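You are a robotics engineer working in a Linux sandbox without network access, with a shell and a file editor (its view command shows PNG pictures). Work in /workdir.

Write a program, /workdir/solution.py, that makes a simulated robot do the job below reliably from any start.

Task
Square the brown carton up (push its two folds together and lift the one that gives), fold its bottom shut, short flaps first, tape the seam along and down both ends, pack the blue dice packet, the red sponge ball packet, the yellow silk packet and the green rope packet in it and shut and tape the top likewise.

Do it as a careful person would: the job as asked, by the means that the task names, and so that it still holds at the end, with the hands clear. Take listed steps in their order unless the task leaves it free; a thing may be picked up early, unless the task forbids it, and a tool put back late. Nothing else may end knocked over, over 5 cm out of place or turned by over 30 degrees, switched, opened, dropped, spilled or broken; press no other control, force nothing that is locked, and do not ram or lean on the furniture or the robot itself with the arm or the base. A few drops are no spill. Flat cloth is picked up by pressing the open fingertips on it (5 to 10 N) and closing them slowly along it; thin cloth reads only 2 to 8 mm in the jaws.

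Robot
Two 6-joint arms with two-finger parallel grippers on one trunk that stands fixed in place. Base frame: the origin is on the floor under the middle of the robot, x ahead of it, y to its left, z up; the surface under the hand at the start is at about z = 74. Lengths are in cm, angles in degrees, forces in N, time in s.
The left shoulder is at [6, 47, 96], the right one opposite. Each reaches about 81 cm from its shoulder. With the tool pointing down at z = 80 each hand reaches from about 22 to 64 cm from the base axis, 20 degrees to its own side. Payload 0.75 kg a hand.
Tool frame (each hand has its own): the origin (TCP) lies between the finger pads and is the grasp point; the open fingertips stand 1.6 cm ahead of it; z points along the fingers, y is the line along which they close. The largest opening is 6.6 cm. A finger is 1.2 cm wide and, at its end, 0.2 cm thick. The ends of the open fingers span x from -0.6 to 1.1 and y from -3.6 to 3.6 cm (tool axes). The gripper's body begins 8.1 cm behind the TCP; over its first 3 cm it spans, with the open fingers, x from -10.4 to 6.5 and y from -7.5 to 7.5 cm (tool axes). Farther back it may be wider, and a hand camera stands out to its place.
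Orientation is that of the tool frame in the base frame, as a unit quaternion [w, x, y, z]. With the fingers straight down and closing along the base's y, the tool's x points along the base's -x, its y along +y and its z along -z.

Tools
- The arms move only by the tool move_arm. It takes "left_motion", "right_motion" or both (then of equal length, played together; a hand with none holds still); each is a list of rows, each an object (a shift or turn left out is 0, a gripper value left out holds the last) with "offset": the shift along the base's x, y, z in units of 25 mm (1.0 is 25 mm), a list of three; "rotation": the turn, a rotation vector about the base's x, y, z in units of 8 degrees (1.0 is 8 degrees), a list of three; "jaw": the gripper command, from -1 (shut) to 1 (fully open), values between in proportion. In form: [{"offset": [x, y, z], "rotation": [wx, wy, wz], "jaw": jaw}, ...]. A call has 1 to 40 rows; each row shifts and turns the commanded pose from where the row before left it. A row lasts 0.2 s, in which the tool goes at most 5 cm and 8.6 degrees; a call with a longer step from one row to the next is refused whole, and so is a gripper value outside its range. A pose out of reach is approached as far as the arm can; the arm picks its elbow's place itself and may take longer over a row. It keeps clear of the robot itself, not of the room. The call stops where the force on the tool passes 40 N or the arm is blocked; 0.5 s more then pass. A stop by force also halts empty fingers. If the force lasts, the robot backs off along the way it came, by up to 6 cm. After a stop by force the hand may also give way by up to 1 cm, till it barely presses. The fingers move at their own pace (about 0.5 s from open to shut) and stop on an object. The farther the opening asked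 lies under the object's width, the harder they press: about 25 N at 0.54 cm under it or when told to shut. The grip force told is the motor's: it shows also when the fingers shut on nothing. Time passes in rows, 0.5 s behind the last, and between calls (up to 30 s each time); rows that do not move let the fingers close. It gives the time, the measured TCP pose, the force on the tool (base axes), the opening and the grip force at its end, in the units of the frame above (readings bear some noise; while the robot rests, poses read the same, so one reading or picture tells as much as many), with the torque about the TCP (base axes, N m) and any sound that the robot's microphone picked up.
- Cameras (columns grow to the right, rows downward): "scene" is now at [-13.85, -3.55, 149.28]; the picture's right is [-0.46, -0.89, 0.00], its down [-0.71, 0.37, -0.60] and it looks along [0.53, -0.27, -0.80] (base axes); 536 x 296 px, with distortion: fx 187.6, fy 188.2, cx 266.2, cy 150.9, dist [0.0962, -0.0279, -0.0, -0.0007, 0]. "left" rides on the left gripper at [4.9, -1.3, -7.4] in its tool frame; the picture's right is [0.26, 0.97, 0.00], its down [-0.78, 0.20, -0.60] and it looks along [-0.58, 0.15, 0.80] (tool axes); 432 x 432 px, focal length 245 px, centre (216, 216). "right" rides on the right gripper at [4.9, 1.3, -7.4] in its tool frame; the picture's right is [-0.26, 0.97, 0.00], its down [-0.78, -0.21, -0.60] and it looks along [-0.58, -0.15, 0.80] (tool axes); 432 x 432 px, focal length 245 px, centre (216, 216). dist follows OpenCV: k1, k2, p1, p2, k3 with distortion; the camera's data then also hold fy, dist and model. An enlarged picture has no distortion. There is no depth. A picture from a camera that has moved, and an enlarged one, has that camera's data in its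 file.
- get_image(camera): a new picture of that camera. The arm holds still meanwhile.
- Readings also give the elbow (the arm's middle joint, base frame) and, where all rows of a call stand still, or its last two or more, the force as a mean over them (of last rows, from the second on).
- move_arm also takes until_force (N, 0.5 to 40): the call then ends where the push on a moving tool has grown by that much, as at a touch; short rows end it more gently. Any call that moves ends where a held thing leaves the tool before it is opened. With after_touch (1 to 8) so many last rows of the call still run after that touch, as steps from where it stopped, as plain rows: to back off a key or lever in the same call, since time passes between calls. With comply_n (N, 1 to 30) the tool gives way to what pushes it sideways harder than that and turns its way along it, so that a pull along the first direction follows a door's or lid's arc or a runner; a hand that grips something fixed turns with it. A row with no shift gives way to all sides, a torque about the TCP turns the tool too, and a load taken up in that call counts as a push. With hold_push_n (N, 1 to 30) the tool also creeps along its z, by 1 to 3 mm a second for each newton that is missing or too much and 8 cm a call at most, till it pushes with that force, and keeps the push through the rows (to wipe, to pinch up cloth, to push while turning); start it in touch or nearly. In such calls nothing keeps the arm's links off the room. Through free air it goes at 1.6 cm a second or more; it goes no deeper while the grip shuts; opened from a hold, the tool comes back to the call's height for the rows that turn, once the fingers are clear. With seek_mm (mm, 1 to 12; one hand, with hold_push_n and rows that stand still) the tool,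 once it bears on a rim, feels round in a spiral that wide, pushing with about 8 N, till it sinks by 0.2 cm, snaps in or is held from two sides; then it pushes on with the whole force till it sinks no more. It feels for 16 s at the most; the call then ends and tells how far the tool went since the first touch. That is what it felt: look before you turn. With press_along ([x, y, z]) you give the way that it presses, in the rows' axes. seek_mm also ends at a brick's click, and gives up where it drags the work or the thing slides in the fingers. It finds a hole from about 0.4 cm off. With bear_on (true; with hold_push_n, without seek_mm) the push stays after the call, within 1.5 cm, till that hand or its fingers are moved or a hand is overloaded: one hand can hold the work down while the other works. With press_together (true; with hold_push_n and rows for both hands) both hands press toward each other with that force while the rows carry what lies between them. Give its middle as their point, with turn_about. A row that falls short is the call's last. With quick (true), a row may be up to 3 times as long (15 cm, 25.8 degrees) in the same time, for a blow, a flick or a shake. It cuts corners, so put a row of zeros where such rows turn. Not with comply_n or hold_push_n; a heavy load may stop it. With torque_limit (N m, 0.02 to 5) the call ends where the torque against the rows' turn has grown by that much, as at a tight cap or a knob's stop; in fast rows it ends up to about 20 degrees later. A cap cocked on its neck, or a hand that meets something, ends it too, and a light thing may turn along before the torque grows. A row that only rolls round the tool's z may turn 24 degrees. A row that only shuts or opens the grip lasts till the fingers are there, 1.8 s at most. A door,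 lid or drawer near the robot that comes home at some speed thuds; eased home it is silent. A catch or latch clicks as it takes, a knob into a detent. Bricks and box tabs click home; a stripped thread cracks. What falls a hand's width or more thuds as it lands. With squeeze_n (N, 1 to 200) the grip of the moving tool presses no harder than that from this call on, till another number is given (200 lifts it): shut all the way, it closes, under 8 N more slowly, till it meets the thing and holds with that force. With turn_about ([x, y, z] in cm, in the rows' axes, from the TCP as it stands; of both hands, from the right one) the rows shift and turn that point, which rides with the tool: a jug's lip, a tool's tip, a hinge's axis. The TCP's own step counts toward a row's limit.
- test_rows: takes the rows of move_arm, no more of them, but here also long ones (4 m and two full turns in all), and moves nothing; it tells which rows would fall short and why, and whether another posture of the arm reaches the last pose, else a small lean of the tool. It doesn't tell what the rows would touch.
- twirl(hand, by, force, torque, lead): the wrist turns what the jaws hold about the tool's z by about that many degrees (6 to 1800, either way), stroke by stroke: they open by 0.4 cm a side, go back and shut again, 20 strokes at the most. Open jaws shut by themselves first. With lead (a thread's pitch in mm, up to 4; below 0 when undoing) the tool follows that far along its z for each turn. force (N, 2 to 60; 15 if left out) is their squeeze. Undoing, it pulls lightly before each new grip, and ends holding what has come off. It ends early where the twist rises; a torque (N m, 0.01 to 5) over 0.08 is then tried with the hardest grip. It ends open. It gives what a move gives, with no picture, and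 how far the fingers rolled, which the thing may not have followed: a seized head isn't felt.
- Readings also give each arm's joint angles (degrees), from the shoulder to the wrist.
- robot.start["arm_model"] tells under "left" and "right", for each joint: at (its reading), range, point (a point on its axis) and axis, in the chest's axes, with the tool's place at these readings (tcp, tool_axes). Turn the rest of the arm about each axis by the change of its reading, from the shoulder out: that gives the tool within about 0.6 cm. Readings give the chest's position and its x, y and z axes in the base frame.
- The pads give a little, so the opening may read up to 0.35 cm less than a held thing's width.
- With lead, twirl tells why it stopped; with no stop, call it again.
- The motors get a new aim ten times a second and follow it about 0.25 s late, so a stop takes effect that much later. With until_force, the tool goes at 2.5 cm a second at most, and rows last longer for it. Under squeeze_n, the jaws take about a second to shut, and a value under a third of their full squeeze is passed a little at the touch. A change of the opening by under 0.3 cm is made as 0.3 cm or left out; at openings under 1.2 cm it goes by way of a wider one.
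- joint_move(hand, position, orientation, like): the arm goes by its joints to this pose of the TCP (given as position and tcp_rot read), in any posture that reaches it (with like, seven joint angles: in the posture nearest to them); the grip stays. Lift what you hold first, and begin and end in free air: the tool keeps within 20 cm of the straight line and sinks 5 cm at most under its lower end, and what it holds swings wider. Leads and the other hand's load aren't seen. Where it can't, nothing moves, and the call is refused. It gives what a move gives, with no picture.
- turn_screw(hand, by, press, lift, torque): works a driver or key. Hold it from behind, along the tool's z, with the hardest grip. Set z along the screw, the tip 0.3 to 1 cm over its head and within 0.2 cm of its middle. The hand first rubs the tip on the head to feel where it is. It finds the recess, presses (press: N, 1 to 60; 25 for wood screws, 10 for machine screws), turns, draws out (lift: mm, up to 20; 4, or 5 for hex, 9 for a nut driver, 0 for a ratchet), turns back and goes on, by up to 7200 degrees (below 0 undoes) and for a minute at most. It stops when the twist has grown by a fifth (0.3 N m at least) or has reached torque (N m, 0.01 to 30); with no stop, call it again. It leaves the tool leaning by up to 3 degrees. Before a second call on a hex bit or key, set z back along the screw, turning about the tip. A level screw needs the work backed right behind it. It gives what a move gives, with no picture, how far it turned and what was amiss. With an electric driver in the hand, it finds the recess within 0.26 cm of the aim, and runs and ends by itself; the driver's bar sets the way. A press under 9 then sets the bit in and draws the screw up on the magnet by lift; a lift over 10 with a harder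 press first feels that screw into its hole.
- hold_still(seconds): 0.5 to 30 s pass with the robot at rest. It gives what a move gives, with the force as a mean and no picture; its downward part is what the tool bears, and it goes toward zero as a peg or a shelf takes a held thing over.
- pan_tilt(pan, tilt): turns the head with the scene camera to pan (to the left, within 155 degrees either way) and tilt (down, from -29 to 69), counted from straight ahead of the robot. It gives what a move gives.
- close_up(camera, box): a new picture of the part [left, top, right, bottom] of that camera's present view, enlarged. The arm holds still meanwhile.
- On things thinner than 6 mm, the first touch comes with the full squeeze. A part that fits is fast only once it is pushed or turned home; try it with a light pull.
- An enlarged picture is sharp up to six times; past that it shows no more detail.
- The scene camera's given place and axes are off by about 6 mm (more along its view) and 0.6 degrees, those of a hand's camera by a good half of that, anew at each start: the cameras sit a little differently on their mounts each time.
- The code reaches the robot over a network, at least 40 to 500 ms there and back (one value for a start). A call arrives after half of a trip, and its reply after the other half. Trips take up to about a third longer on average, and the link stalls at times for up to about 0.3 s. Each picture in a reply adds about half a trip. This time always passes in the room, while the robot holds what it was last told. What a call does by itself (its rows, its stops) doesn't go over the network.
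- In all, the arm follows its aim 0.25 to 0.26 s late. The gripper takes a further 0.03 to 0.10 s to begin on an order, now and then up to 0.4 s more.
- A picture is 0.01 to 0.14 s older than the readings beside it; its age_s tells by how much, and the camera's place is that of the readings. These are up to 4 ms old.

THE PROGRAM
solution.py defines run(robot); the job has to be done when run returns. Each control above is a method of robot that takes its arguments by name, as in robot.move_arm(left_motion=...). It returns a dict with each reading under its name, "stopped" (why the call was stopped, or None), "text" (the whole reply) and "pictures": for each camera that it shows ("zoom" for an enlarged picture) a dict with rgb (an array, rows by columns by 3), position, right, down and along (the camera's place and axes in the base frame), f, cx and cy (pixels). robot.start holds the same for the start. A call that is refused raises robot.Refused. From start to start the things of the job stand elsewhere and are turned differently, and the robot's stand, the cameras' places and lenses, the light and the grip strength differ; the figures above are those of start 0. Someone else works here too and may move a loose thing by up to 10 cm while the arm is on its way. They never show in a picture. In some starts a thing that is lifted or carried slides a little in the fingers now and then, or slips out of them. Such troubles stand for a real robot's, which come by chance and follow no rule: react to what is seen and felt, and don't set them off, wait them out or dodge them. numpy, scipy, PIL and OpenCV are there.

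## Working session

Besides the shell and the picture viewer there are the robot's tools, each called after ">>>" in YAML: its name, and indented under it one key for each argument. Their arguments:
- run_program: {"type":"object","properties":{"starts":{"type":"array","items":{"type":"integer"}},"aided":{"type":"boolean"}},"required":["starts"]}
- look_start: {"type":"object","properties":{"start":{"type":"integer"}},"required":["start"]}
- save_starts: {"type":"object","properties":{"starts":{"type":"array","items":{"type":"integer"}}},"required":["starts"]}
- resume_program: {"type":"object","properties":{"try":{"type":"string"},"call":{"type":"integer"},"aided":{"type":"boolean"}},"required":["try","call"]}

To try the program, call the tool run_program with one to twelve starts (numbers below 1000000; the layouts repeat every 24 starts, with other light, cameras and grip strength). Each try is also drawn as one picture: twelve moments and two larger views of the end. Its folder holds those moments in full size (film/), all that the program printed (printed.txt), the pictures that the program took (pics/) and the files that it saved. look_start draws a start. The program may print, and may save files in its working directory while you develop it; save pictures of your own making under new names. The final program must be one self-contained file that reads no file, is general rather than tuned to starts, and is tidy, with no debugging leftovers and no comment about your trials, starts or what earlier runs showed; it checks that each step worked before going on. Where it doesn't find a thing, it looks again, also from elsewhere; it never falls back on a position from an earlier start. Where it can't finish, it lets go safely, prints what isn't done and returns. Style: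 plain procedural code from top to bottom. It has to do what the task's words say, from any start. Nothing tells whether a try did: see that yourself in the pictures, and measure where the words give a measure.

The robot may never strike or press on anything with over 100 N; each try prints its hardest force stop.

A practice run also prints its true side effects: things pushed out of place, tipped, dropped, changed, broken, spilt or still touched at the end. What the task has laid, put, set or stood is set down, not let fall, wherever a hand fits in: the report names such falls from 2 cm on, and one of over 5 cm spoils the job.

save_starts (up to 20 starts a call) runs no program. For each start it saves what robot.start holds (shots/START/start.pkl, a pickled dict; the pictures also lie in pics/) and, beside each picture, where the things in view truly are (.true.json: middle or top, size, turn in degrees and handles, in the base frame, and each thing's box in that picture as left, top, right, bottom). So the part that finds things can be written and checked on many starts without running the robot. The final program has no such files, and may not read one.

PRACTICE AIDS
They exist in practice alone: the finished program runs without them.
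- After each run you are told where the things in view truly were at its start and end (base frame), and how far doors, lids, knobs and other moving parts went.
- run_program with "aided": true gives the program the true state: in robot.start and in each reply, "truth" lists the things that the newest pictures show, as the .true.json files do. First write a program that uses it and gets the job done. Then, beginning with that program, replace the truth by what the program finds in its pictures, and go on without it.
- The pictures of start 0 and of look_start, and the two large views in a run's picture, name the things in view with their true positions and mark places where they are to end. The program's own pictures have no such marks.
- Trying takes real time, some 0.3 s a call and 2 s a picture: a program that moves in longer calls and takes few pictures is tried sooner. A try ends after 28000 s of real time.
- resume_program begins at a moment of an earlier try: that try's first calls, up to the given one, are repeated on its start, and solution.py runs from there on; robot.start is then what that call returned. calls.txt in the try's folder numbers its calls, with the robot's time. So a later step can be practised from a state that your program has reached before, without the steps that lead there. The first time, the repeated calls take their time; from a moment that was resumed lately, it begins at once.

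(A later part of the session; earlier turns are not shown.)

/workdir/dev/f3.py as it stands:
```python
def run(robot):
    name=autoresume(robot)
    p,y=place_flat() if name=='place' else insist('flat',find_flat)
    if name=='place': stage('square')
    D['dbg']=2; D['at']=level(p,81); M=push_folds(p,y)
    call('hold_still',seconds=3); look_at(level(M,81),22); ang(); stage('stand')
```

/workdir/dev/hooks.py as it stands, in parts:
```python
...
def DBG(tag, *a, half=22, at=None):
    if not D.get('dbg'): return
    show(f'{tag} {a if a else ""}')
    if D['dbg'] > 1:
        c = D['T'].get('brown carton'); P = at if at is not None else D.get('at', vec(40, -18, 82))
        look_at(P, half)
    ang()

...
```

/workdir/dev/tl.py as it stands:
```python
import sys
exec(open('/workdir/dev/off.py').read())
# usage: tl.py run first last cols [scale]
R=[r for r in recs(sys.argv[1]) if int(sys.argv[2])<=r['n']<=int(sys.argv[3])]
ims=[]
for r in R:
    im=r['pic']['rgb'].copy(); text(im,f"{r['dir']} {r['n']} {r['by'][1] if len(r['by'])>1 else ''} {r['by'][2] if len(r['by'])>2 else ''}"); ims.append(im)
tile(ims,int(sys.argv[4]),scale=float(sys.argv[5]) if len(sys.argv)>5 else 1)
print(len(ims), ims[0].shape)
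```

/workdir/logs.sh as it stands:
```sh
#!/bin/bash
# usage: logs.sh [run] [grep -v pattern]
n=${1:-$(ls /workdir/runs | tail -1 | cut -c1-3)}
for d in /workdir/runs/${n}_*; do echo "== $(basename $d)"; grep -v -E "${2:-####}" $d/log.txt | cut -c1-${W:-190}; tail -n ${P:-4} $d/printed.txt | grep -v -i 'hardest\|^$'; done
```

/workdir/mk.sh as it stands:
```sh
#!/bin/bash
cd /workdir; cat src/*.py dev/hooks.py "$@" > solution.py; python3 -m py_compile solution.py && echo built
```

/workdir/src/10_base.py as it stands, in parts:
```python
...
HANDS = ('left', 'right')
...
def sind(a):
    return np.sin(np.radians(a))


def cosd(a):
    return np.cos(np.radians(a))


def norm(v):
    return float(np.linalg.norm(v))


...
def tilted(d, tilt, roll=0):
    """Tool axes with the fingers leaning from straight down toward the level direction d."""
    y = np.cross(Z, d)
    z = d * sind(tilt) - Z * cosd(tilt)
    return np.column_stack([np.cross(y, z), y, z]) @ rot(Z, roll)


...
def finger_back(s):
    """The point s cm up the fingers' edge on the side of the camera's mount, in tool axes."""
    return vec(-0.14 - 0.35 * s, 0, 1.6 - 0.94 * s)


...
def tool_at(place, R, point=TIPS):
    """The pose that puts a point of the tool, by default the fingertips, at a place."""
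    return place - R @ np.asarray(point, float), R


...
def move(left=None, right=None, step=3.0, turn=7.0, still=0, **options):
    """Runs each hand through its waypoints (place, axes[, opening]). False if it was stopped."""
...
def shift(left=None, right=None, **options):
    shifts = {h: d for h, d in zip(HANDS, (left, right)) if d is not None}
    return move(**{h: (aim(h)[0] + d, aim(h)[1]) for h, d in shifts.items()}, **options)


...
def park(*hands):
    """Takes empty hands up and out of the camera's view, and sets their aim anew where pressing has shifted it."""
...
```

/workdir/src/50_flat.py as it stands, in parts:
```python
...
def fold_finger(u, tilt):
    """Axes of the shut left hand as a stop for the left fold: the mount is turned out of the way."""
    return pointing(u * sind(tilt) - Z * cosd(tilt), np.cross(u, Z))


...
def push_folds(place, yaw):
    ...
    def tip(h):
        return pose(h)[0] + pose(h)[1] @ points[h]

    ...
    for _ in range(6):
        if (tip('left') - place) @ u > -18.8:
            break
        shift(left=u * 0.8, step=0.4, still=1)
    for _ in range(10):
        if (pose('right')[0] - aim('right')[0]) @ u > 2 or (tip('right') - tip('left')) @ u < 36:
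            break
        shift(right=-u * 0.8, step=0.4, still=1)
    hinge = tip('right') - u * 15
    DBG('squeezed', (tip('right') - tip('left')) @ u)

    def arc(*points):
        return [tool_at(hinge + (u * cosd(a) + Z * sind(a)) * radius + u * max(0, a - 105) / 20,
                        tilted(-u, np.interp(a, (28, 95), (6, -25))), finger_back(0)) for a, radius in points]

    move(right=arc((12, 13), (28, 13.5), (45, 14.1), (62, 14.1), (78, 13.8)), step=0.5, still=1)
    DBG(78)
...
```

>>> resume_program:
  try: "056_start9"
  call: 102
  aided: true

```text
start 9: the program ran to its end; ended at 226 s after 37 calls; force stops 0; side effects: post tray was pushed out of place; picture: runs/060_start9/film.png
truly, at the start (base frame, cm): blue dice packet middle [61.9, 8.3, 76.0], turned 106.0 degrees; brown carton inside top [43.5, -22.0, 81.8], turned -90.0 degrees; red sponge ball packet middle [56.8, 1.5, 76.5], turned 101.0 degrees; yellow silk packet middle [49.2, 4.8, 75.8], turned 105.0 degrees; green rope packet middle [44.1, -0.5, 76.3], turned 100.0 degrees; brown carton back bottom flap middle [39.1, -37.0, 75.1], turned to 0.0 degrees (shut 90.0, open 0.0); brown carton back wall middle [48.0, -37.0, 75.1], turned to 178.0 degrees (shut 90.0, open 0.0); brown carton back top flap middle [56.9, -37.0, 75.1], turned to 0.0 degrees (shut 90.0, open 0.0); brown carton front bottom flap middle [39.1, -22.0, 74.2], turned to 0.0 degrees (shut 90.0, open 0.0); brown carton left bottom flap middle [39.5, -18.5, 74.8], turned to 0.0 degrees (shut 90.0, open 0.0); brown carton left wall middle [48.0, -18.5, 74.8], turned to 2.0 degrees (shut 90.0, open 0.0); red tape gun middle [56.0, -58.0, 76.9], turned 10.0 degrees; brown carton front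 top flap middle [56.9, -22.0, 74.2], turned to 0.0 degrees (shut 90.0, open 0.0); brown carton left top flap middle [56.5, -18.5, 74.8], turned to 0.0 degrees (shut 90.0, open 0.0)
truly, at the end (base frame, cm): brown carton middle [37.0, -1.8, 74.2], turned -95.0 degrees; blue dice packet middle [67.9, 16.9, 76.0], turned 80.0 degrees; brown carton inside top [32.5, -1.4, 81.9], turned -95.0 degrees; red sponge ball packet middle [60.3, 13.1, 76.5], turned 74.0 degrees; yellow silk packet middle [55.0, 19.5, 75.8], turned 79.0 degrees; green rope packet middle [48.0, 16.9, 76.3], turned 74.0 degrees; brown carton right bottom flap middle [27.1, -18.6, 77.9], turned to -0.0 degrees (shut 90.0, open 0.0); red tape gun middle [55.5, -61.4, 76.9], turned 8.0 degrees; brown carton back bottom flap middle [27.0, -14.1, 82.0], turned to 0.0 degrees (shut 90.0, open 0.0); brown carton back wall middle [35.9, -14.8, 82.0], turned to 150.4 degrees (shut 90.0, open 0.0); brown carton back top flap middle [44.7, -15.5, 82.0], turned to 0.0 degrees (shut 90.0, open 0.0)
truly, parts that move: brown carton back bottom flap turns from 90 (shut) to 0 (open) degrees: 0 at the start, 0 to 0 on the way, 0 at the end; brown carton back wall turns from 90 (shut) to 0 (open) degrees: 178 at the start, 105.1 to 178 on the way, 150.4 at the end; brown carton back top flap turns from 90 (shut) to 0 (open) degrees: 0 at the start, 0 to 0 on the way, 0 at the end; brown carton front bottom flap turns from 90 (shut) to 0 (open) degrees: 0 at the start, 0 to 0.2 on the way, 0.2 at the end; brown carton left bottom flap turns from 90 (shut) to 0 (open) degrees: 0 at the start, 0 to 0 on the way, 0 at the end; brown carton left wall turns from 90 (shut) to 0 (open) degrees: 2 at the start, 2 to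 74.9 on the way, 29.6 at the end; brown carton front top flap turns from 90 (shut) to 0 (open) degrees: 0 at the start, -0.5 to 0.7 on the way, -0.5 at the end; brown carton left top flap turns from 90 (shut) to 0 (open) degrees: 0 at the start, 0 to 2.2 on the way, 2.2 at the end
```

```bash
cd /workdir; W=200 ./logs.sh
```

```text
== 060_start9
[102] 056_start9 square 0.94
[104] flat [ 34.  -30.   74.7] 266 err [-0.1  0.2] 0
[112] touch left True tip z 74.38
[114] touch right True tip z 74.29
[122] squeezed (np.float64(37.20996035446718),) t=188.3 | l p[ 37.7 -10.3  75.8] e[1.6 0.9 0.5] a1.4 F[-4.1 12.8  3.6] g0.0 | r p[ 32.9 -48.5  75.9] e[ 0.1 -2.  -0. ] a2.0 F[  3.1 -17.9   5.6] g6.58
[123]      A bbf=0 btf=0 bw=178 fbf=0 ftf=0 lbf=0 ltf=0 lw=2 rbf=-0 [35.7, -22.2, 74.2] -95.0 0
[125] 78  t=198.3 | l p[ 38.  -10.1  75.8] e[2.  1.1 0.5] a1.7 F[-1.4 10.3  6.9] g0.0 | r p[ 34.1 -37.3  90.1] e[ 0.3 -1.5  0.7] a1.7 F[-13.9 -13.1  23.8] g6.61
[126]      A bbf=0 btf=0 bw=105 fbf=0 ftf=1 lbf=0 ltf=0 lw=75 rbf=-0 rw=75 [35.9, -22.2, 74.3] -96.0 1
[129] off  t=204.2 | l p[39.   3.7 90.5] e[ 0.  -0.4 -0.3] a0.5 F[ 11.1 -12.2  -3.7] g0.0 | r p[ 34.2 -37.2  90.1] e[ 0.4 -1.3  0.7] a1.1 F[ -7.8 -10.3  21.9] g6.61
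[130]      A bbf=0 btf=0 bw=106 fbf=0 ftf=1 lbf=0 ltf=0 lw=74 rbf=-0 rw=74 [35.9, -22.1, 74.2] -95.0 0
[131]   MOVED stock tray [53.2  3.7 74.6] [55.1, 9.2, 74.6] hand 21 ['<module>', 'run', 'push_folds', 'move']
[131] 105  t=207.7 | l p[38.9  3.8 90.5] e[-0.1 -0.3 -0.3] a0.6 F[ 10.1 -10.3  -3.7] g0.0 | r p[ 34.4 -29.8  88.9] e[ 0.1 -0.7 -0.2] a0.9 F[-9.3 -9.6  1.9] g6.58
[132]      A bbf=0 btf=0 bw=120 fbf=0 ftf=1 lbf=0 ltf=0 lw=60 rbf=-0 rw=60 [35.9, -11.6, 74.2] -93.0 0
[133]   MOVED stock tray [55.1  9.2 74.6] [58.2, 16.8, 74.6] hand 23 ['<module>', 'run', 'push_folds', 'move']
[133] 147  t=211.9 | l p[38.9  3.8 90.5] e[-0.2 -0.3 -0.3] a0.6 F[ 8.1 -8.  -5. ] g0.0 | r p[ 34.8 -25.4  83.4] e[ 0.2 -1.5 -0.1] a2.3 F[-11.4 -17.2   7.1] g6.55
[134]      A bbf=0 btf=0 bw=150 fbf=0 ftf=-0 lbf=0 ltf=2 lw=30 rbf=-0 rw=60 [37.0, -1.8, 74.2] -94.0 0
[139]      A bbf=0 btf=0 bw=150 fbf=0 ftf=-0 lbf=0 ltf=2 lw=30 rbf=-0 rw=60 [37.0, -1.8, 74.2] -95.0 0
```

```bash
cd /workdir; python3 - <<'E'
s=open('src/50_flat.py').read()
i=s.index("    hinge = tip('right') - u * 15")
new='''    hinges = {'left': tip('left') + u * 22.3, 'right': tip('right') - u * 15}
    DBG('squeezed', (tip('right') - tip('left')) @ u)

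    def right_at(slope, radius):
        return tool_at(hinges['right'] + (u * cosd(slope) + Z * sind(slope)) * radius, tilted(-u, 6), finger_back(0))

    def left_at(slope, radius, tilt):
        return tool_at(hinges['left'] + (Z * sind(slope) - u * cosd(slope)) * radius, fold_finger(u, tilt), edge)

    move(right=[right_at(12, 13), right_at(28, 13.3), right_at(40, 13.6)], step=0.5)
    DBG(40)
    way = [(7, 21.3, 41, 50, 14.0), (15, 21.6, 52, 66, 14.4), (23, 21.8, 58, 84, 14.6), (31, 22, 60, 97, 14.7),
           (38, 22, 62, 105, 14.7)]
    for w in way:
        move(left=left_at(*w[:3]), right=right_at(*w[3:]), step=0.6, turn=2)
        DBG(w[0] + w[3], norm(tip('left') - tip('right')))
    back = [(28, 22.3, 58, 95, 15), (17, 22.3, 52, 86, 15), (8, 22.3, 41, 80, 15.2), (3, 22.5, 34, 72, 17)]
    move(left=[left_at(*w[:3]) for w in back], right=[right_at(*w[3:]) for w in back], step=0.8, turn=3)
    DBG('back')
    shift(left=Z - u * 2.5, right=u * 2, step=0.8)
    shift(left=Z * 12 - u * 8)
    park(*HANDS)
    return place - u * 7.5
'''
open('src/50_flat.py','w').write(s[:i]+new)
E
./mk.sh dev/f3.py
```

```text
built
```

>>> resume_program:
  try: "056_start9"
  call: 102
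  aided: true

```text
start 9: the program ran to its end; ended at 224 s after 42 calls; force stops 0; side effects: none; picture: runs/061_start9/film.png
truly, at the start (base frame, cm): blue dice packet middle [61.9, 8.3, 76.0], turned 106.0 degrees; brown carton inside top [43.5, -22.0, 81.8], turned -90.0 degrees; red sponge ball packet middle [56.8, 1.5, 76.5], turned 101.0 degrees; yellow silk packet middle [49.2, 4.8, 75.8], turned 105.0 degrees; green rope packet middle [44.1, -0.5, 76.3], turned 100.0 degrees; brown carton back bottom flap middle [39.1, -37.0, 75.1], turned to 0.0 degrees (shut 90.0, open 0.0); brown carton back wall middle [48.0, -37.0, 75.1], turned to 178.0 degrees (shut 90.0, open 0.0); brown carton back top flap middle [56.9, -37.0, 75.1], turned to 0.0 degrees (shut 90.0, open 0.0); brown carton front bottom flap middle [39.1, -22.0, 74.2], turned to 0.0 degrees (shut 90.0, open 0.0); brown carton left bottom flap middle [39.5, -18.5, 74.8], turned to 0.0 degrees (shut 90.0, open 0.0); brown carton left wall middle [48.0, -18.5, 74.8], turned to 2.0 degrees (shut 90.0, open 0.0); red tape gun middle [56.0, -58.0, 76.9], turned 10.0 degrees; brown carton front top flap middle [56.9, -22.0, 74.2], turned to 0.0 degrees (shut 90.0, open 0.0); brown carton left top flap middle [56.5, -18.5, 74.8], turned to 0.0 degrees (shut 90.0, open 0.0)
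truly, at the end (base frame, cm): brown carton middle [36.7, -21.9, 74.2], turned -94.0 degrees; blue dice packet middle [61.9, 8.3, 76.0], turned 106.0 degrees; red sponge ball packet middle [56.8, 1.5, 76.5], turned 101.0 degrees; yellow silk packet middle [49.2, 4.8, 75.8], turned 105.0 degrees; green rope packet middle [44.5, -0.4, 76.3], turned 99.0 degrees; brown carton right bottom flap middle [27.3, -33.7, 81.7], turned to -0.0 degrees (shut 90.0, open 0.0); brown carton right wall middle [35.8, -34.3, 81.7], turned to 80.3 degrees (shut 90.0, open 0.0); brown carton back bottom flap middle [27.6, -23.8, 89.3], turned to 0.0 degrees (shut 90.0, open 0.0); brown carton back wall middle [36.5, -24.4, 89.3], turned to 99.7 degrees (shut 90.0, open 0.0); brown carton right top flap middle [44.3, -34.9, 81.7], turned to 0.1 degrees (shut 90.0, open 0.0); brown carton back top flap middle [45.4, -25.0, 89.3], turned to 0.0 degrees (shut 90.0, open 0.0); brown carton front bottom flap middle [27.8, -21.3, 74.2], turned to 0.1 degrees (shut 90.0, open 0.0); red tape gun middle [55.5, -61.4, 76.9], turned 8.0 degrees; brown carton left bottom flap middle [28.9, -11.4, 81.8], turned to 0.0 degrees (shut 90.0, open 0.0); brown carton left wall middle [37.3, -12.0, 81.8], turned to 80.3 degrees (shut 90.0, open 0.0)
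truly, parts that move: brown carton back bottom flap turns from 90 (shut) to 0 (open) degrees: 0 at the start, 0 to 0 on the way, 0 at the end; brown carton back wall turns from 90 (shut) to 0 (open) degrees: 178 at the start, 45 to 178 on the way, 99.7 at the end; brown carton back top flap turns from 90 (shut) to 0 (open) degrees: 0 at the start, 0 to 0 on the way, 0 at the end; brown carton front bottom flap turns from 90 (shut) to 0 (open) degrees: 0 at the start, 0 to 0.1 on the way, 0.1 at the end; brown carton left bottom flap turns from 90 (shut) to 0 (open) degrees: 0 at the start, 0 to 0 on the way, 0 at the end; brown carton left wall turns from 90 (shut) to 0 (open) degrees: 2 at the start, 2 to 135 on the way, 80.3 at the end; brown carton front top flap turns from 90 (shut) to 0 (open) degrees: 0 at the start, 0 to 0.6 on the way, 0.6 at the end; brown carton left top flap turns from 90 (shut) to 0 (open) degrees: 0 at the start, 0 to 0 on the way, 0 at the end
```

```bash
cd /workdir; W=200 ./logs.sh; python3 dev/tl.py $(ls runs | tail -1) 110 235 3
```

```text
== 061_start9
[102] 056_start9 square 0.94
[104] flat [ 34.  -30.   74.7] 266 err [-0.1  0.2] 0
[112] touch left True tip z 74.37
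[114] touch right True tip z 74.26
[123] squeezed (np.float64(37.14560895824817),) t=189.4 | l p[38.4 -9.7 75.8] e[2.3 1.4 0.5] a2.1 F[-3.7 15.   8.6] g0.0 | r p[ 33.  -47.8  76. ] e[ 0.1 -2.2  0. ] a3.0 F[  0.7 -18.3   3.8] g6.58
[124]      A bbf=0 btf=0 bw=178 fbf=0 ftf=0 lbf=0 ltf=0 lw=2 rbf=-0 [36.2, -21.6, 74.2] -97.0 0
[125] 40  t=194.3 | l p[38.5 -9.7 75.8] e[2.4 1.5 0.5] a2.0 F[-2.5 13.4  7.8] g0.0 | r p[ 33.1 -45.   84.4] e[-0.2 -1.7 -0.3] a3.3 F[ -2.8 -12.7  -1.4] g6.58
[126]      A bbf=0 btf=0 bw=144 fbf=0 ftf=1 lbf=0 ltf=0 lw=36 rbf=-0 [36.2, -21.6, 74.2] -97.0 0
[127] 57 (34.32305918912162,) t=196.7 | l p[39.2 -9.3 76. ] e[ 0.8  1.4 -2.2] a2.2 F[ 17.3 -14.6 -10.5] g0.0 | r p[ 33.3 -43.2  86.3] e[-0.1 -1.3 -0.4] a3.3 F[-2.1 -8.4 -2.9] g6.55
[128]      A bbf=0 btf=0 bw=133 fbf=0 ftf=1 lbf=0 ltf=0 lw=47 rbf=-0 [36.7, -21.3, 74.4] -98.0 1
[129] 81 (30.779497999881755,) t=199.0 | l p[39.6 -9.4 78.8] e[ 1.2  1.3 -2.1] a2.1 F[ 14.9  -8.7 -11.9] g0.0 | r p[ 33.7 -39.9  88.8] e[ 0.1 -1.1 -0.3] a2.9 F[-3.2 -6.   1.6] g6.55
[130]      A bbf=0 btf=0 bw=109 fbf=0 ftf=1 lbf=0 ltf=0 lw=71 rbf=-0 rw=71 [36.9, -21.5, 76.0] -99.0 9
[131] 107 (24.221334871862183,) t=201.7 | l p[ 39.4 -10.7  82. ] e[ 1.1  0.8 -1.7] a2.1 F[ 13.5 -13.3 -11.5] g0.0 | r p[ 33.9 -34.9  90.2] e[ 0.  -0.5 -0.2] a1.1 F[-7.9 -5.1  0.1] g6.58
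[132]      A bbf=0 btf=0 bw=76 fbf=0 ftf=1 lbf=0 ltf=0 lw=104 rbf=-0 rtf=0 rw=104 [36.6, -22.4, 77.7] -100.0 19
[133] 128 (19.148453104006986,) t=203.8 | l p[ 38.7 -12.1  84.1] e[ 0.5  0.6 -2.4] a2.4 F[ 2.1 -2.1 -8.6] g0.0 | r p[ 34.  -31.7  90.3] e[-0.2 -0.6 -0.2] a0.8 F[-8.2 -5.8 -0.2] g6.58
[134]      A bbf=0 btf=0 bw=56 fbf=0 ftf=1 lbf=0 ltf=0 lw=124 rbf=-0 rtf=0 rw=124 [36.6, -23.6, 78.8] -96.0 24
[135] 143 (16.44060059317516,) t=205.7 | l p[ 39.5 -13.1  86.5] e[ 1.3  1.  -2.1] a2.5 F[-3.2  9.8 -5.4] g0.0 | r p[ 34.4 -30.5  89.9] e[ 0.1 -1.4 -0.3] a2.5 F[ -8.2 -11.    2.8] g6.58
[136]      A bbf=0 btf=0 bw=45 fbf=0 ftf=1 lbf=0 ltf=0 lw=135 rbf=-0 rtf=0 rw=135 [37.2, -24.0, 80.0] -98.0 32
[137] back  t=210.4 | l p[38.7 -9.3 77.4] e[0.2 0.2 0.5] a0.7 F[-10.9  13.6   4.3] g0.0 | r p[ 33.8 -38.   91.7] e[ 0.1  0.1 -0.4] a0.4 F[10.5  3.3 -3.2] g6.58
[138]      A bbf=0 btf=0 bw=100 fbf=0 ftf=1 lbf=0 ltf=0 lw=80 rbf=-0 rtf=0 rw=80 [36.7, -21.9, 74.2] -94.0 0
[144]      A bbf=0 btf=0 bw=100 fbf=0 ftf=1 lbf=0 ltf=0 lw=80 rbf=-0 rtf=0 rw=80 [36.7, -21.9, 74.2] -94.0 0
9 (294, 536, 3)
```

View /workdir/view/a.png

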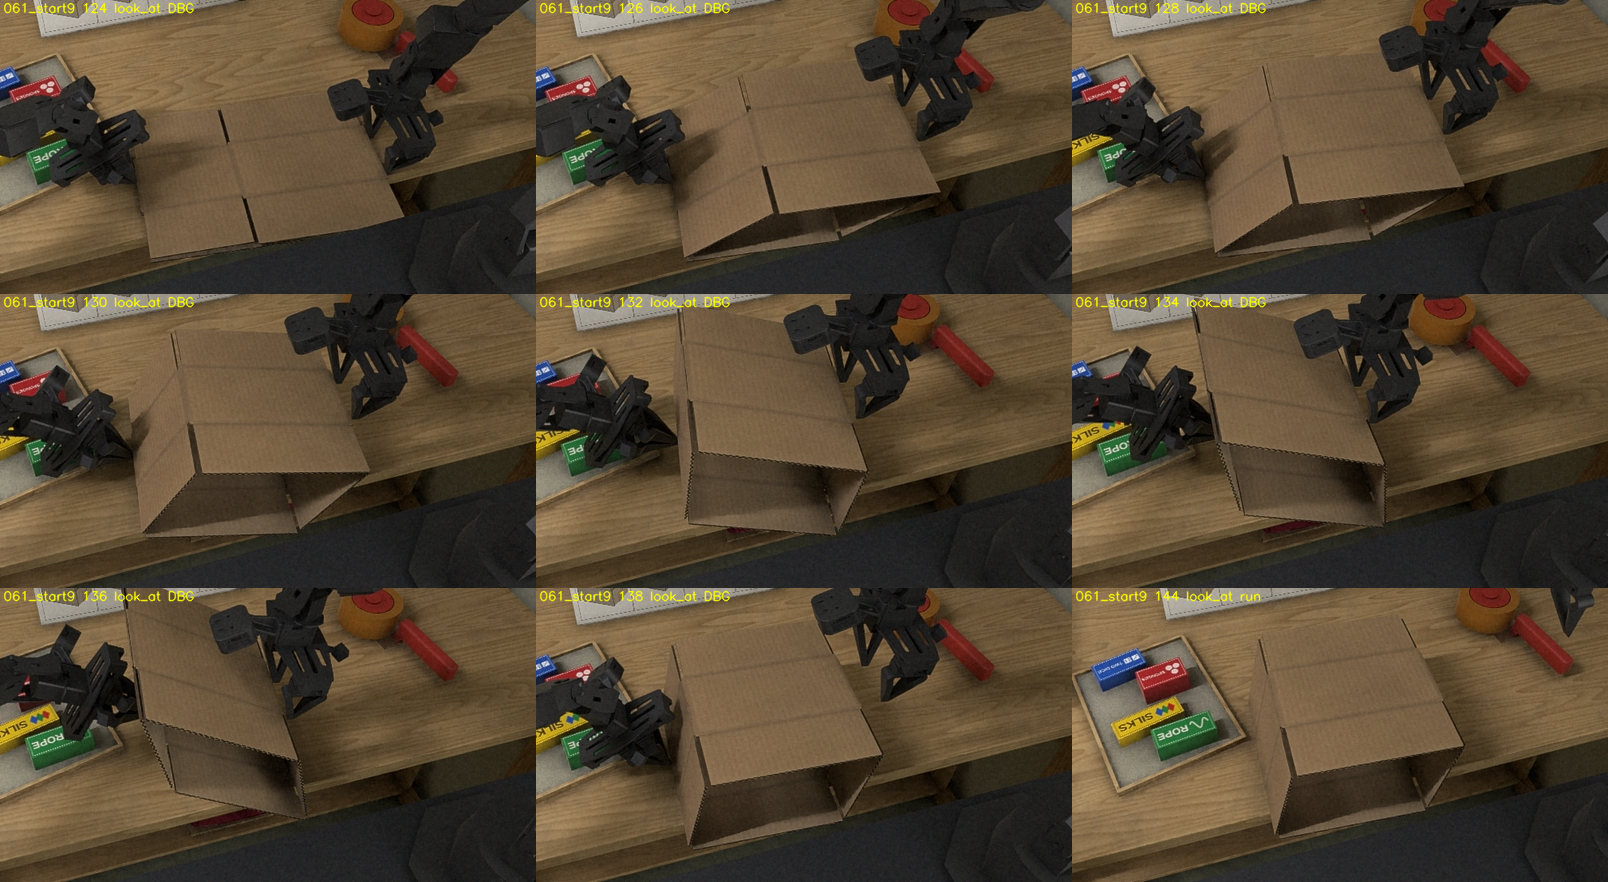

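```bash
cd /workdir; for n in 01 02 03 04; do for d in runs/${n}*; do l=$(grep -o -h ' lw=[0-9]*' $d/log.txt $d/printed.txt 2>/dev/null | uniq | tr -d '\n' | sed 's/ lw=/ /g' | cut -c1-110); [ -n "$l" ] && echo "$(basename $d) $(grep -h -o 'ck [a-z0-9_]*' $d/log.txt $d/printed.txt 2>/dev/null| tr '\n' ' ' | sed 's/ck //g') :$l"; done; done; cat dev/s3.py dev/e14.py
```

```text
013_start21  : 77 91 102 112 123 135 121 102 91 79
014_start21  : 2
015_start21  : 2
016_start21  : 2
017_start21  : 6 2
018_start21  : 11 12 16 20 26 31 38 46 54
019_start21  : 71 80 25 23
020_start21 held square  : 11 26 40 45 65 67 120 128 135 123 91
021_start21 stood  : 91
022_start21 stood  : 91 78 16 59 74
023_start21  : 90 88 86 85 79
024_start21  : 2
025_start21 bottom wall top stood  : 91 92 89 90 89
026_start21 short  : 89
027_start21 short  : 89 87 82 81 84 85 87 89
030_start21 one short  : 89 88 89 90 92 90
031_start21 one short  : 89 90 89 88 87 86 87 86
032_start21 short  : 89 88 87
033_start21 turned long  : 87 88 89 90 88
034_start21 tucked long  : 87 90 87
035_start21 tucked long  : 87 92 88 90
038_start21 held up  : 89
039_start21 held top  : 89 87
040_start21 held gun  : 92
041_start21 top  : 92 87
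042_start21 wall top  : 92
043_start21 mid  : 92
044_start21  : 92 90
046_start21 held gun  : 90 91
047_start21 wall top  : 91
048_start21 near down  : 91
049_start21 aside near down  : 91
def standup(M,u,goal,reach=12.45,dbg=True,a0=22,side=1):
    """M: middle of the wall band of the lying tube; the near end goes up"""
    w=np.cross(Z,u)
    def look(t=''):
        if dbg: zoom(M+Z*6,25); ang()
    def RT(a): return frame(w*cosd(a)-Z*sind(a),x=side*u)
    g=-w*(reach-1.6)+Z*7.65
    R=RT(a0)
    print('ik',ik('right',M+g,R),ik('right',goal+Z*23+w*7.65,RT(90)))
    move(right=(M+g+Z*18-w*3,RT(60),1),tag=None)
    move(right=(M+g-w*5.5+Z*3,R),tag='pre')
    settle(right=(M+g-w*4+Z*1.5,R)); head(M); look()
    shift(right=w*4-Z*1.5,step=1); look()
    jaw('right',-1,5); look()
    corners=[(a,b) for a in(-reach,12.45) for b in(-7.85,7.85)]
    way=[]
    for k,a in enumerate(np.linspace(10,90,9)):
        B=rot(-u,a)
        low=max(-(B@(w*c[0]+Z*c[1]))[2] for c in corners)
        c=M+(goal-M)*(a/90); c[2]=74+low+(0.6 if a<90 else 0.2)
        way.append((c+B@g,RT(max(a,a0))))
    move(right=way[:3],step=1.5,turn=5); look()
    move(right=way[3:6],step=1.5,turn=5); look()
    move(right=way[6:],step=1.5,turn=5,still=2); look()
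    jaw('right',0.3,3); shift(right=Z*10,tag=None); look()
def run(robot):
    resume(robot,20,'square')
    c=S['T']['brown carton']; u=rot(Z,c['yaw'])[:,0]; M=V(*c['centre'][:2],81.85)
    standup(M,u,V(40,-15,0))
    tr('carton')
    ck('stood')
def run(robot):
    resume(robot,25,'stood')
    M=V(40,-14.4,91.6); head(M); u=rot(Z,-98)[:,0]; w=np.cross(Z,u)
    def look(t=''):
        zoom(M,20); ang()
    def at(s,a,r,off=.3):
        n=-s*u; R=tilted(n,np.interp(a,(0,60,135),(40,36,28) if s<0 else (30,28,12)))
        return (tipat(M+s*u*11.1+r*(Z*cosd(a)+n*sind(a))+off*(-n*cosd(a)+Z*sind(a)),R,under(0) if a>50 else face(0)),R,-1)
    travel(left=at(-1,0,13,3),right=at(1,0,13,3)); move(left=at(-1,0,5.5,2),right=at(1,0,5.5,2),tag=None)
    settle(left=at(-1,0,5.5,1.5)[:2],right=at(1,0,5.5,1.5)[:2]); look()
    A=[0,8,16,26,37,48,60,72,84,96,108,120,130,138,138]
    track2({h:[at(s,a,np.interp(a,(0,60,135),(5.5,5.3,4.6))) for a in A] for h,s in (('left',-1),('right',1))},tag='w',each=lambda k: look() if k%2==0 else None,step=.7,turn=3)
    wait(3); look()
    shift(left=Z*6,right=Z*6,step=1.5,tag=None); shift(left=Z*6-u*8,right=Z*8+u*5,tag=None); wait(2); look()
    ck('short')
```

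```bash
cd /workdir; cat dev/steps.py dev/e21.py dev/e24.py; grep -n -A14 'def gunpose' dev/lib0.py;  grep -n -A8 'def gp' dev/lib0.py; grep -n -A3 'def face\|def tipat\|def ylean' dev/lib0.py
```

```text
def look(P=None,half=20):
    zoom(S['M'] if P is None else P,half); ang()
def turnbox(goal,yaw):
    M,u,w=boxpose()
    R=tilted(u,0); g=M-w*7.6+Z*6.2
    travel(right=(g+Z*7,R,0.2),left=(V(30,15,108),tilted(az(-55),30))); settle(right=(g+Z*4,R)); shift(right=-Z*4,step=1,tag=None); move(right=(None,None,-1),still=4,tag=None)
    a=yaw-np.degrees(np.arctan2(u[1],u[0]))
    way=[(M+(goal-M)*k+rot(Z,a*k)@(g-M)+Z*(1.2 if k<1 else 0),rot(Z,a*k)@R) for k in np.linspace(0,1,8)]
    move(right=way,step=1.5,still=2,tag=None); move(right=(None,None,0),still=3,tag=None); shift(right=Z*7,tag=None); look()
def tuck(gap=1.2):
    for s in (1,-1):
        M,u,w=boxpose(); R=tilted(w,10); H=M+s*u*10.6
        travel(right=(tipat(H+Z*9,R),R,1)); settle(right=(tipat(H+Z*3,R),R))
        shift(right=-Z*6.6,step=.8,tag=None)
        move(right=(None,None,gap/3.3-1),still=6,tag=None)
        move(right=(None,None,.6),still=2,tag=None); shift(right=Z*12,step=1.5,tag=None); look()
def longflaps():
    M,u,w=boxpose(); print(M)
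    def at(s,x,z):
        R=tilted(az(-75),48) if s>0 else tilted(w,45)
        return (tipat(M+Z*(.2+z)+s*w*(7.6-x),R),R,-1)
    print([ik('left',*at(1,x,z)[:2])[1] for x,z in ((0,5),(5,0))])
    travel(left=at(1,-4,11),right=at(-1,-4,12)); move(left=at(1,-2.5,5),right=at(-1,-2.5,5),tag=None)
    settle(left=at(1,-2,5)[:2],right=at(-1,-2,5)[:2]); look()
    P=[(-1,5),(0,5),(.8,5),(1.6,5),(2.4,4.9),(3.1,4.5),(3.7,3.8),(4.2,3),(4.6,2),(4.8,1),(4.8,.2),(4.8,-.3)]
    track2({h:[at(s,*p) for p in P] for h,s in (('left',1),('right',-1))},cap=6,gain=.6,tag='w',each=lambda k: look() if k%2 else None,step=.7,turn=3)
    wait(3); look()
    shift(left=Z*4+w*4,right=Z*4-w*4,step=1.5,tag=None); shift(left=Z*5+V(-4,6,0),right=Z*8-w*6,tag=None); wait(2); look()
def takegun(tilt=5,gxp=-5.2,deep=0.7):
    g=S['T']['red tape gun']; G=V(*g['centre']); RG=rot(Z,g['yaw']); gx=RG[:,0]
    Hd=G+RG@V(gxp,-1.8,0)
    for extra in range(0,20,2):
        R=tilted(rot(Z,extra)@gx,tilt,180); q=ik('right',Hd,R)[0]
        if 90<q[5]<171: break
    print('extra',extra,q); S['gsign']=-1
    P=Hd-Z*deep
    travel(right=(P+Z*14,R,.6),n=10); head(G+Z*5)
    settle(right=(P+Z*5,R)); shift(right=-Z*5,step=1)
    jaw('right',-1,6); print('grip',S['r']['right_finger_force']); zoom(Hd,14); gunin()
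    S['gunhome']=(P,R)
    shift(right=Z*8,step=1,still=3); zoom(Hd+Z*5,16); gunin()
    shift(right=Z*14,step=2,still=3); zoom(Hd+Z*15,16); gunin()

def shutlong(s0=-3):
    M,u,w=boxpose(); print(M)
    def at(s,x,z):
        R=tilted(az(-78),52) if s>0 else tilted(w,48)
        return (tipat(M+u*s0+Z*(.2+z)+s*w*(7.6-x),R),R,-1)
    travel(left=at(1,-4,11),right=at(-1,-4,12)); move(left=at(1,-2.5,5),right=at(-1,-2.5,5),tag=None)
    settle(left=at(1,-2,5)[:2],right=at(-1,-2,5)[:2])
    P=[(-1,5),(0,5),(.8,5),(1.6,5),(2.4,4.9),(3.1,4.5),(3.7,3.8),(4.2,3),(4.5,2),(4.5,1),(4.5,.2),(4.5,-.3)]
    track2({h:[at(s,*p) for p in P] for h,s in (('left',1),('right',-1))},cap=6,gain=.6,step=.7,turn=3)
    wait(1); look(); M,u,w=boxpose()
    shift(left=Z*4+w*1.5,step=1,tag=None); shift(left=Z*4,tag=None); settle(left=at(1,7.2,7)[:2]); look()
    track2({'left':[at(1,*p) for p in ((7.2,5),(7.4,4),(7.9,3),(8.3,2),(8.6,1),(8.7,.3))]},cap=5,gain=.6,tag='h',step=.6)
    shift(left=-Z*2,step=.4,still=2); look()
    shift(right=Z*4-w*1,step=1,tag=None); shift(right=Z*6-w*8,tag=None); look()
def carrygun(t,goal):
    R0=S['cmd']['right'][1]; P=V(38,-46,102)
    Rv=tilted(az(np.degrees(np.arctan2(R0[1,2],R0[0,2]))),0,180)
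    move(right=(P,Rv),step=2,turn=5,tag=None)
    q=joints('right')[5]
    move(right=[(P,Rv@rot(Z,-a)) for a in np.linspace(0,q+90,8)],turn=8,tag=None); head(V(42,-35,95)); gunin()
    travel(right=gp(goal,5,t),step=2,turn=5,tag='v'); zoom(V(48,-32,100),22); gunin()
def roll(way,t,each=None,gain=.6,cap=3):
    """way: (roller centre, lean, push, mask)"""
    for k,(c,th,push,mask) in enumerate(way):
        p,R=gp(c,th,t)
        r=move(right=(p+push+S['bias'],R),step=.5,turn=2.5,tag=None)
        q,Q=pose('right'); e=(p+push-q)*mask
        print(f"[{S['n']}] th{th:.0f} err{q-p} rot{rotvec(Q@R.T)} b{S['bias']} F{force('right')} g{r['right_finger_gap']} d{ik('right',q,Q)[1]:.0f}",(r['stopped'] or '')[:40],'REACH' if 'out of reach' in r['text'] else '')
        S['bias']=np.clip(S['bias']+gain*e,-cap,cap)
        if each: each(k)
def rel():
    M,u,w=boxpose(); c=gunpose()[0]-M; p,R=pose('right'); e=p+R@S['gun'][0]-M
    print('     rel u,w,z',V(c@u,c@w,c[2]),'est',V(e@u,e@w,e[2]))
def ease(h):
    move(**{h:pose(h)},step=1,tag=None)
def shutlong2(s0=1,s1=-4.5,a=-62,tilt=50):
    M,u,w=boxpose(); print(M)
    def at(s,x,z):
        R=tilted(az(-78),52) if s>0 else tilted(w,48)
        return (tipat(M+u*s0+Z*(.2+z)+s*w*(7.6-x),R),R,-1)
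    travel(left=at(1,-4,11),right=at(-1,-4,12)); move(left=at(1,-2.5,5),right=at(-1,-2.5,5),tag=None)
    settle(left=at(1,-2,5)[:2],right=at(-1,-2,5)[:2])
    P=[(-1,5),(0,5),(.8,5),(1.6,5),(2.4,4.9),(3.1,4.5),(3.7,3.8),(4.2,3),(4.5,2),(4.5,1),(4.5,.2),(4.5,-.3)]
    track2({h:[at(s,*p) for p in P] for h,s in (('left',1),('right',-1))},cap=6,gain=.6,step=.7,turn=3)
    wait(1); look(); M,u,w=boxpose()
    shift(left=Z*4+w*1.5,step=1,tag=None); shift(left=Z*4,tag=None)
    R=tilted(az(a),tilt)
    def hold(z): return (tipat(M+u*s1+Z*(.2+z),R,under(0)),R,1)
    print('ikL',ik('left',*hold(0)[:2]))
    travel(left=hold(8)); settle(left=hold(6.5)[:2]); look()
    track2({'left':[hold(z) for z in (5,4,3,2,1,.3)]},cap=5,gain=.6,tag='h',step=.6)
    shift(left=-Z*2,step=.4,still=2); look()
    shift(right=Z*4-w*1,step=1,tag=None); shift(right=Z*6-w*8,tag=None); look()
def gunback():
    P,R=S['gunhome']; W=V(38,-46,104)
    Rv=tilted(az(np.degrees(np.arctan2(R[1,2],R[0,2]))),0,180)
    q=ik('right',W,Rv)[0][5]
    travel(right=(W,Rv@rot(Z,-(q+90))),step=2,turn=5,n=8)
    move(right=[(W,Rv@rot(Z,-a)) for a in np.linspace(q+90,0,8)],turn=8,tag='w'); head(P+Z*8); zoom(P+V(8,0,10),22); gunin()
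    gx=unit(R[:,0]*V(1,1,0))
    way=[(P+gx*20*(1-cosd(b))+Z*(20*sind(b)+.5),R) for b in (55,45,36,27,18,9)]
    move(right=way[0],step=2,tag=None); move(right=way[1:4],step=1); zoom(P+V(8,0,5),20)
    move(right=way[4:]+[(P,R)],step=1,still=2); zoom(P+V(8,0,5),20)
    jaw('right',.7,3); ease('right'); shift(right=Z*14,step=2); zoom(P+V(8,0,5),20); tr('gun')
def flip(push=6):
    M,u,w=boxpose(); B=M*V(1,1,0)+Z*84.8
    def at(s,roll,tilt,dz,out=0,B=B):
        R=tilted(-s*w,tilt,roll*s); return (tipat(B+Z*dz+s*w*(7.85+out),R),R,1)
    HS=(('left',1),('right',-1))
    travel(**{h:at(s,180,55,16,5) for h,s in HS},n=10)
    move(**{h:at(s,180,66,0,3) for h,s in HS},step=2,tag='pre'); settle(**{h:at(s,180,66,0,1.5)[:2] for h,s in HS}); look(B,26)
    shift(left=-w*2,right=w*2,step=.5,still=2); look(B,26)
    def rel(way):
        return {h:[(S['cmd'][h][0]+at(s,*p)[0]-at(s,*way[0])[0],at(s,*p)[1]@at(s,*way[0])[1].T@S['cmd'][h][1]) for p in way[1:]] for h,s in HS}
    kw=dict(hold_push_n=push,press_together=True)
    move(**rel([(180,66,0),(180,66,0)]),still=6,**kw); look(B,26)
    move(**rel([(180,66,0),(180,78,5),(180,90,9)]),step=1,turn=4,**kw); look(B+Z*5,26)
    move(**rel([(180,90,9),(225,90,9),(270,90,9)]),turn=7,**kw); look(B+Z*5,26)
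    move(**rel([(270,90,9),(315,90,9),(360,90,7)]),turn=7,**kw); look(B+Z*5,26)
    move(**rel([(0,90,7),(0,80,2),(0,74,-2)]),step=1,turn=4,**kw); look(B,26)
    move(**rel([(0,74,-2),(0,74,-4)]),step=.5,still=2,**kw); look(B,26)
    shift(left=w*5,right=-w*5,step=.7); shift(left=w*3+Z*16,right=-w*3+Z*16,step=2); look(B,26)
def boxpose():
    T=S['T']; a=V(*T['brown carton']['centre']); b=V(*T['brown carton back wall']['centre'])
    y=T['brown carton']['yaw']; y=(y+135)%180-135; u=az(y)
    return (a+b)/2+Z*5.05,u,np.cross(Z,u)
def flare(top=58):
    M,u,w=boxpose(); print(M,u)
    def at(s,a,k,up=0):
        R=tilted(az(-80),40) if s>0 else tilted(w,42)
        E=M+Z*.1+s*w*(7.65+7.4*sind(a))+Z*(7.4*cosd(a)+up)
        return (tipat(E,R,under(k)),R,-1)
    HS=(('left',1),('right',-1))
    travel(**{h:at(s,-5,3,4) for h,s in HS}); settle(**{h:at(s,-8,3,.6)[:2] for h,s in HS}); look(M,20)
    track2({h:[at(s,a,3) for a in np.linspace(0,top,8)] for h,s in HS},gain=.6,tag='f',each=lambda k: look(M,20) if k%3==1 else None,step=.7)
    for h,s in HS: ease(h)
    shift(left=Z*7,right=Z*7,step=1.5,tag=None); shift(left=Z*5+w*12,right=Z*8-w*8,tag=None); look(M,20)
def dragbox(goal,yaw):
    M,u,w=boxpose()
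    R=tilted(w,0); g=M-u*11.2+Z*5.9
    travel(right=(g+Z*7,R,0.2)); settle(right=(g+Z*4,R)); shift(right=-Z*4,step=1,tag=None); move(right=(None,None,-1),still=4,tag=None)
    a=yaw-np.degrees(np.arctan2(u[1],u[0]))
    way=[(M+(goal-M)*k+rot(Z,a*k)@(g-M)+Z*(.8 if k<1 else 0),rot(Z,a*k)@R) for k in np.linspace(0,1,8)]
    move(right=way,step=1.5,still=2,tag=None); move(right=(None,None,0),still=3,tag=None); shift(right=Z*7,tag=None); look(goal)
PK={'blue dice packet':(-1,1),'red sponge ball packet':(1,-1),'yellow silk packet':(-1,-1),'green rope packet':(1,1)}
def fetch(name,spot,yaw):
    t=S['T'][name]; c=V(*t['centre']); L,W,H=t['size']
    a=(t['yaw']+135)%180-135; R=tilted(az(a),25); P=c+Z*(H/2-.4)
    travel(left=(P+Z*10,R,1)); settle(left=(P+Z*4,R)); shift(left=-Z*4,step=1,tag=None); jaw('left',-1,4)
    R2=tilted(az(yaw),25); Q=spot*V(1,1,0)+Z*(74+H-.3)
    shift(left=Z*9,step=2,tag=None); travel(left=(Q+Z*8,R2)); settle(left=(Q+Z*3,R2)); shift(left=-Z*3,step=.7,still=1); zoom(Q,12); tr(name)
    jaw('left',(W+1.5)/3.3-1,2); shift(left=Z*8,step=2,tag=None); travel(left=(V(36,24,95),tilted(az(-45),20))); zoom(Q,12); tr(name)
def put(name,lean=14):
    t=S['T'][name]; c=V(*t['centre']); L,W,H=t['size']; M,u,w=boxpose(); su,sw=PK[name]
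    a=(t['yaw']+90)%180-90; R=tilted(az(a),0); P=c+Z*(H/2-.3)
    travel(right=(P+Z*20,R,1)); move(right=(P+Z*6,R),tag=None); settle(right=(P+Z*4,R)); shift(right=-Z*4,step=1,tag=None); jaw('right',-1,4)
    shift(right=Z*20,step=2,tag=None)
    R2=rot(u,sw*lean)@tilted(-su*u,0); Q=M*V(1,1,0)+u*su*4.3+w*sw*3.1+Z*(74.75+H+.5)
    print('ik',ik('right',Q,R2))
    travel(right=(Q+Z*19,R2),n=8); settle(right=(Q+Z*9,R2)); zoom(M,20)
    shift(right=-Z*9,step=1,still=2); zoom(M,20); ang(); tr(name)
    jaw('right',(W+1.0)/3.3-1,2); shift(right=Z*19,step=1.5,tag=None); pic('right'); ang(); tr('packet')
def run(robot):
    resume(robot,46,'gun')
    M,u,w=boxpose(); t=-u; F=M+u*11; S['M']=M
    def lk(k=0): zoom(F-u*3,13); ang(); rel()
    A=V(1,1,1); H=V(1,1,0)
    move(right=[gp(F+u*6-Z*3,3,t)],step=1.5,tag=None); settle(right=gp(F+u*3.5-Z*5,3,t)); zoom(F,13); gunin()
    S['bias']=S['cmd']['right'][0]-pose('right')[0]
    roll([(F+u*1.4-Z*5,3,u*x,A) for x in (1.0,0,-1,-2)],t); lk()
    roll([(F+u*1.4+Z*z,3,-u*2,A) for z in (-3.5,-2,-.5)],t); lk(); ck('wall')
    roll([(F+u*x+Z*z,th,-u*p,A) for x,z,th,p in ((1.4,.6,6,1.7),(1.0,1.3,9,1.5),(.4,1.8,12,1.0),(-.2,1.9,15,.5))],t,lk)
    roll([(F+Z*1.6+t*x,15,-Z*p,H) for x,p in ((.3,.8),(.6,1.2),(1.5,1.2),(2.5,1.2),(3.5,1.2),(4.5,1.2),(5.5,1.2))],t,lambda k: lk() if k%2==0 else None)
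    ck('top')
    shift(right=Z*4,step=.5); lk()
    shift(right=Z*2-w*10,step=1); lk()
    ease('left'); shift(left=Z*6,step=.7,tag=None); shift(left=w*12+Z*3,step=1.5,tag=None); lk()
def run(robot):
    resume(robot,47,'top')
    M=S['M']; _,u,w=boxpose(); t=-u; F=M+u*11; N=M-u*11.3
    def lk(k=0): zoom(M-u*4,17); ang(); rel()
    A=V(1,1,1); H=V(1,1,0)
    ease('left'); shift(left=Z*4,step=.7,tag=None)
    R=tilted(az(-75),50)
    def hold(z): return (tipat(M+w*5.5+Z*(.2+z),R,under(0)),R,-1)
    move(left=hold(4),step=1.5,tag=None); settle(left=hold(2)[:2])
    track2({'left':[hold(z) for z in (1,.3)]},cap=5,gain=.6,step=.6)
    shift(left=-Z*1.5,step=.4,still=2); lk(); ck('aside')
    for k in range(4):
        r=shift(right=t*4,step=.7,hold_push_n=4,press_along=[0,0,-1]); lk()
    print(r['text'])
    S['bias']=S['cmd']['right'][0]-pose('right')[0]; S['bias'][2]=.6
    ck('near')
    roll([(N+t*x+Z*z,th,u*p-Z*q,m) for x,z,th,p,q,m in ((0,1.5,22,0,1.2,H),(.7,1.2,30,0,1.2,H),(1.4,.7,38,0,1.0,H),(1.8,0,46,0,.5,A),(1.4,-.4,52,.8,0,A),(1.4,-.6,56,1.6,0,A),(1.4,-1.3,58,1.8,0,A))],t,lambda k: lk() if k%2 else None)
    roll([(N+t*1.4+Z*z,58,u*1.8,A) for z in (-2,-3,-4,-5,-6)],t); lk()
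    ck('down')
    shift(right=t*3,step=.7); lk(); shift(right=-w*8+Z*6,step=.7); lk(); shift(right=-w*8+Z*8,step=1); lk()
200:def gunpose():
201-    """roller centre and gun axes, from the truth and the closing axis"""
202-    g=S['T']['red tape gun']; G=V(*g['centre']); d=G-V(*g['handles'][0]); y=pose('right')[1][:,1]
203-    y=y*S.get('gsign',1); n=unit(np.cross(d,y)); e=unit(d)
204-    gx=rot(n,-np.degrees(np.arctan2(1.8,9.3)))@e; gy=np.cross(n,gx)
205-    return G+14.1*gx-5*gy,np.column_stack([gx,gy,n])
206-def gunin():
207-    c,G=gunpose(); p,R=pose('right'); S['gun']=(R.T@(c-p),R.T@G)
208-    print('     G roller',c,'in tool',S['gun'][0],'gx',G[:,0].round(2).tolist(),'gz',G[:,2].round(2).tolist())
209-def gp(c,th,trav):
210-    """tool pose that puts the roller's centre at c, the handle leaning th toward the travel"""
211-    G=rot(np.cross(Z,trav),th)@np.column_stack([-Z,-trav,np.cross(Z,trav)])
212-    R=G@S['gun'][1].T
213-    return (c-R@S['gun'][0],R)
214-
209:def gp(c,th,trav):
210-    """tool pose that puts the roller's centre at c, the handle leaning th toward the travel"""
211-    G=rot(np.cross(Z,trav),th)@np.column_stack([-Z,-trav,np.cross(Z,trav)])
212-    R=G@S['gun'][1].T
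213-    return (c-R@S['gun'][0],R)
214-
215-def under(s): return V(0.55+0.326*s,0,1.6-0.945*s)
216-def track(h,way,mask=V(1,1,0),gain=.7,cap=4,tag=None,each=None,**kw):
217-    """way: (p,R,push) ; the error along mask is fed back"""
106:def tipat(tip,R,off=(0,0,1.6)): return np.asarray(tip,float)-R@np.asarray(off,float)
107-def tilted(d,deg,roll=0):
108-    """fingers lean deg from straight down toward the level direction d; the mount (-x) is on d's side"""
109-    d=unit(d); z=-Z*np.cos(np.radians(deg))+d*np.sin(np.radians(deg))
--
141:def face(s): return V(-0.55-0.326*s,0,1.6-0.945*s)
142-def touch(h,goal,n=14,step=.4):
143-    last=None
144-    for k in range(7):
--
153:def ylean(d,t,xdir):
154-    return frame(-Z*cosd(t)+unit(d)*sind(t),x=xdir)
155-def ck(name):
156-    pickle.dump({k:v for k,v in S.items() if k not in('robot','r')},open(f'ck_{name}.pkl','wb')); print(f'#### ck {name} at call',S['n'])
```

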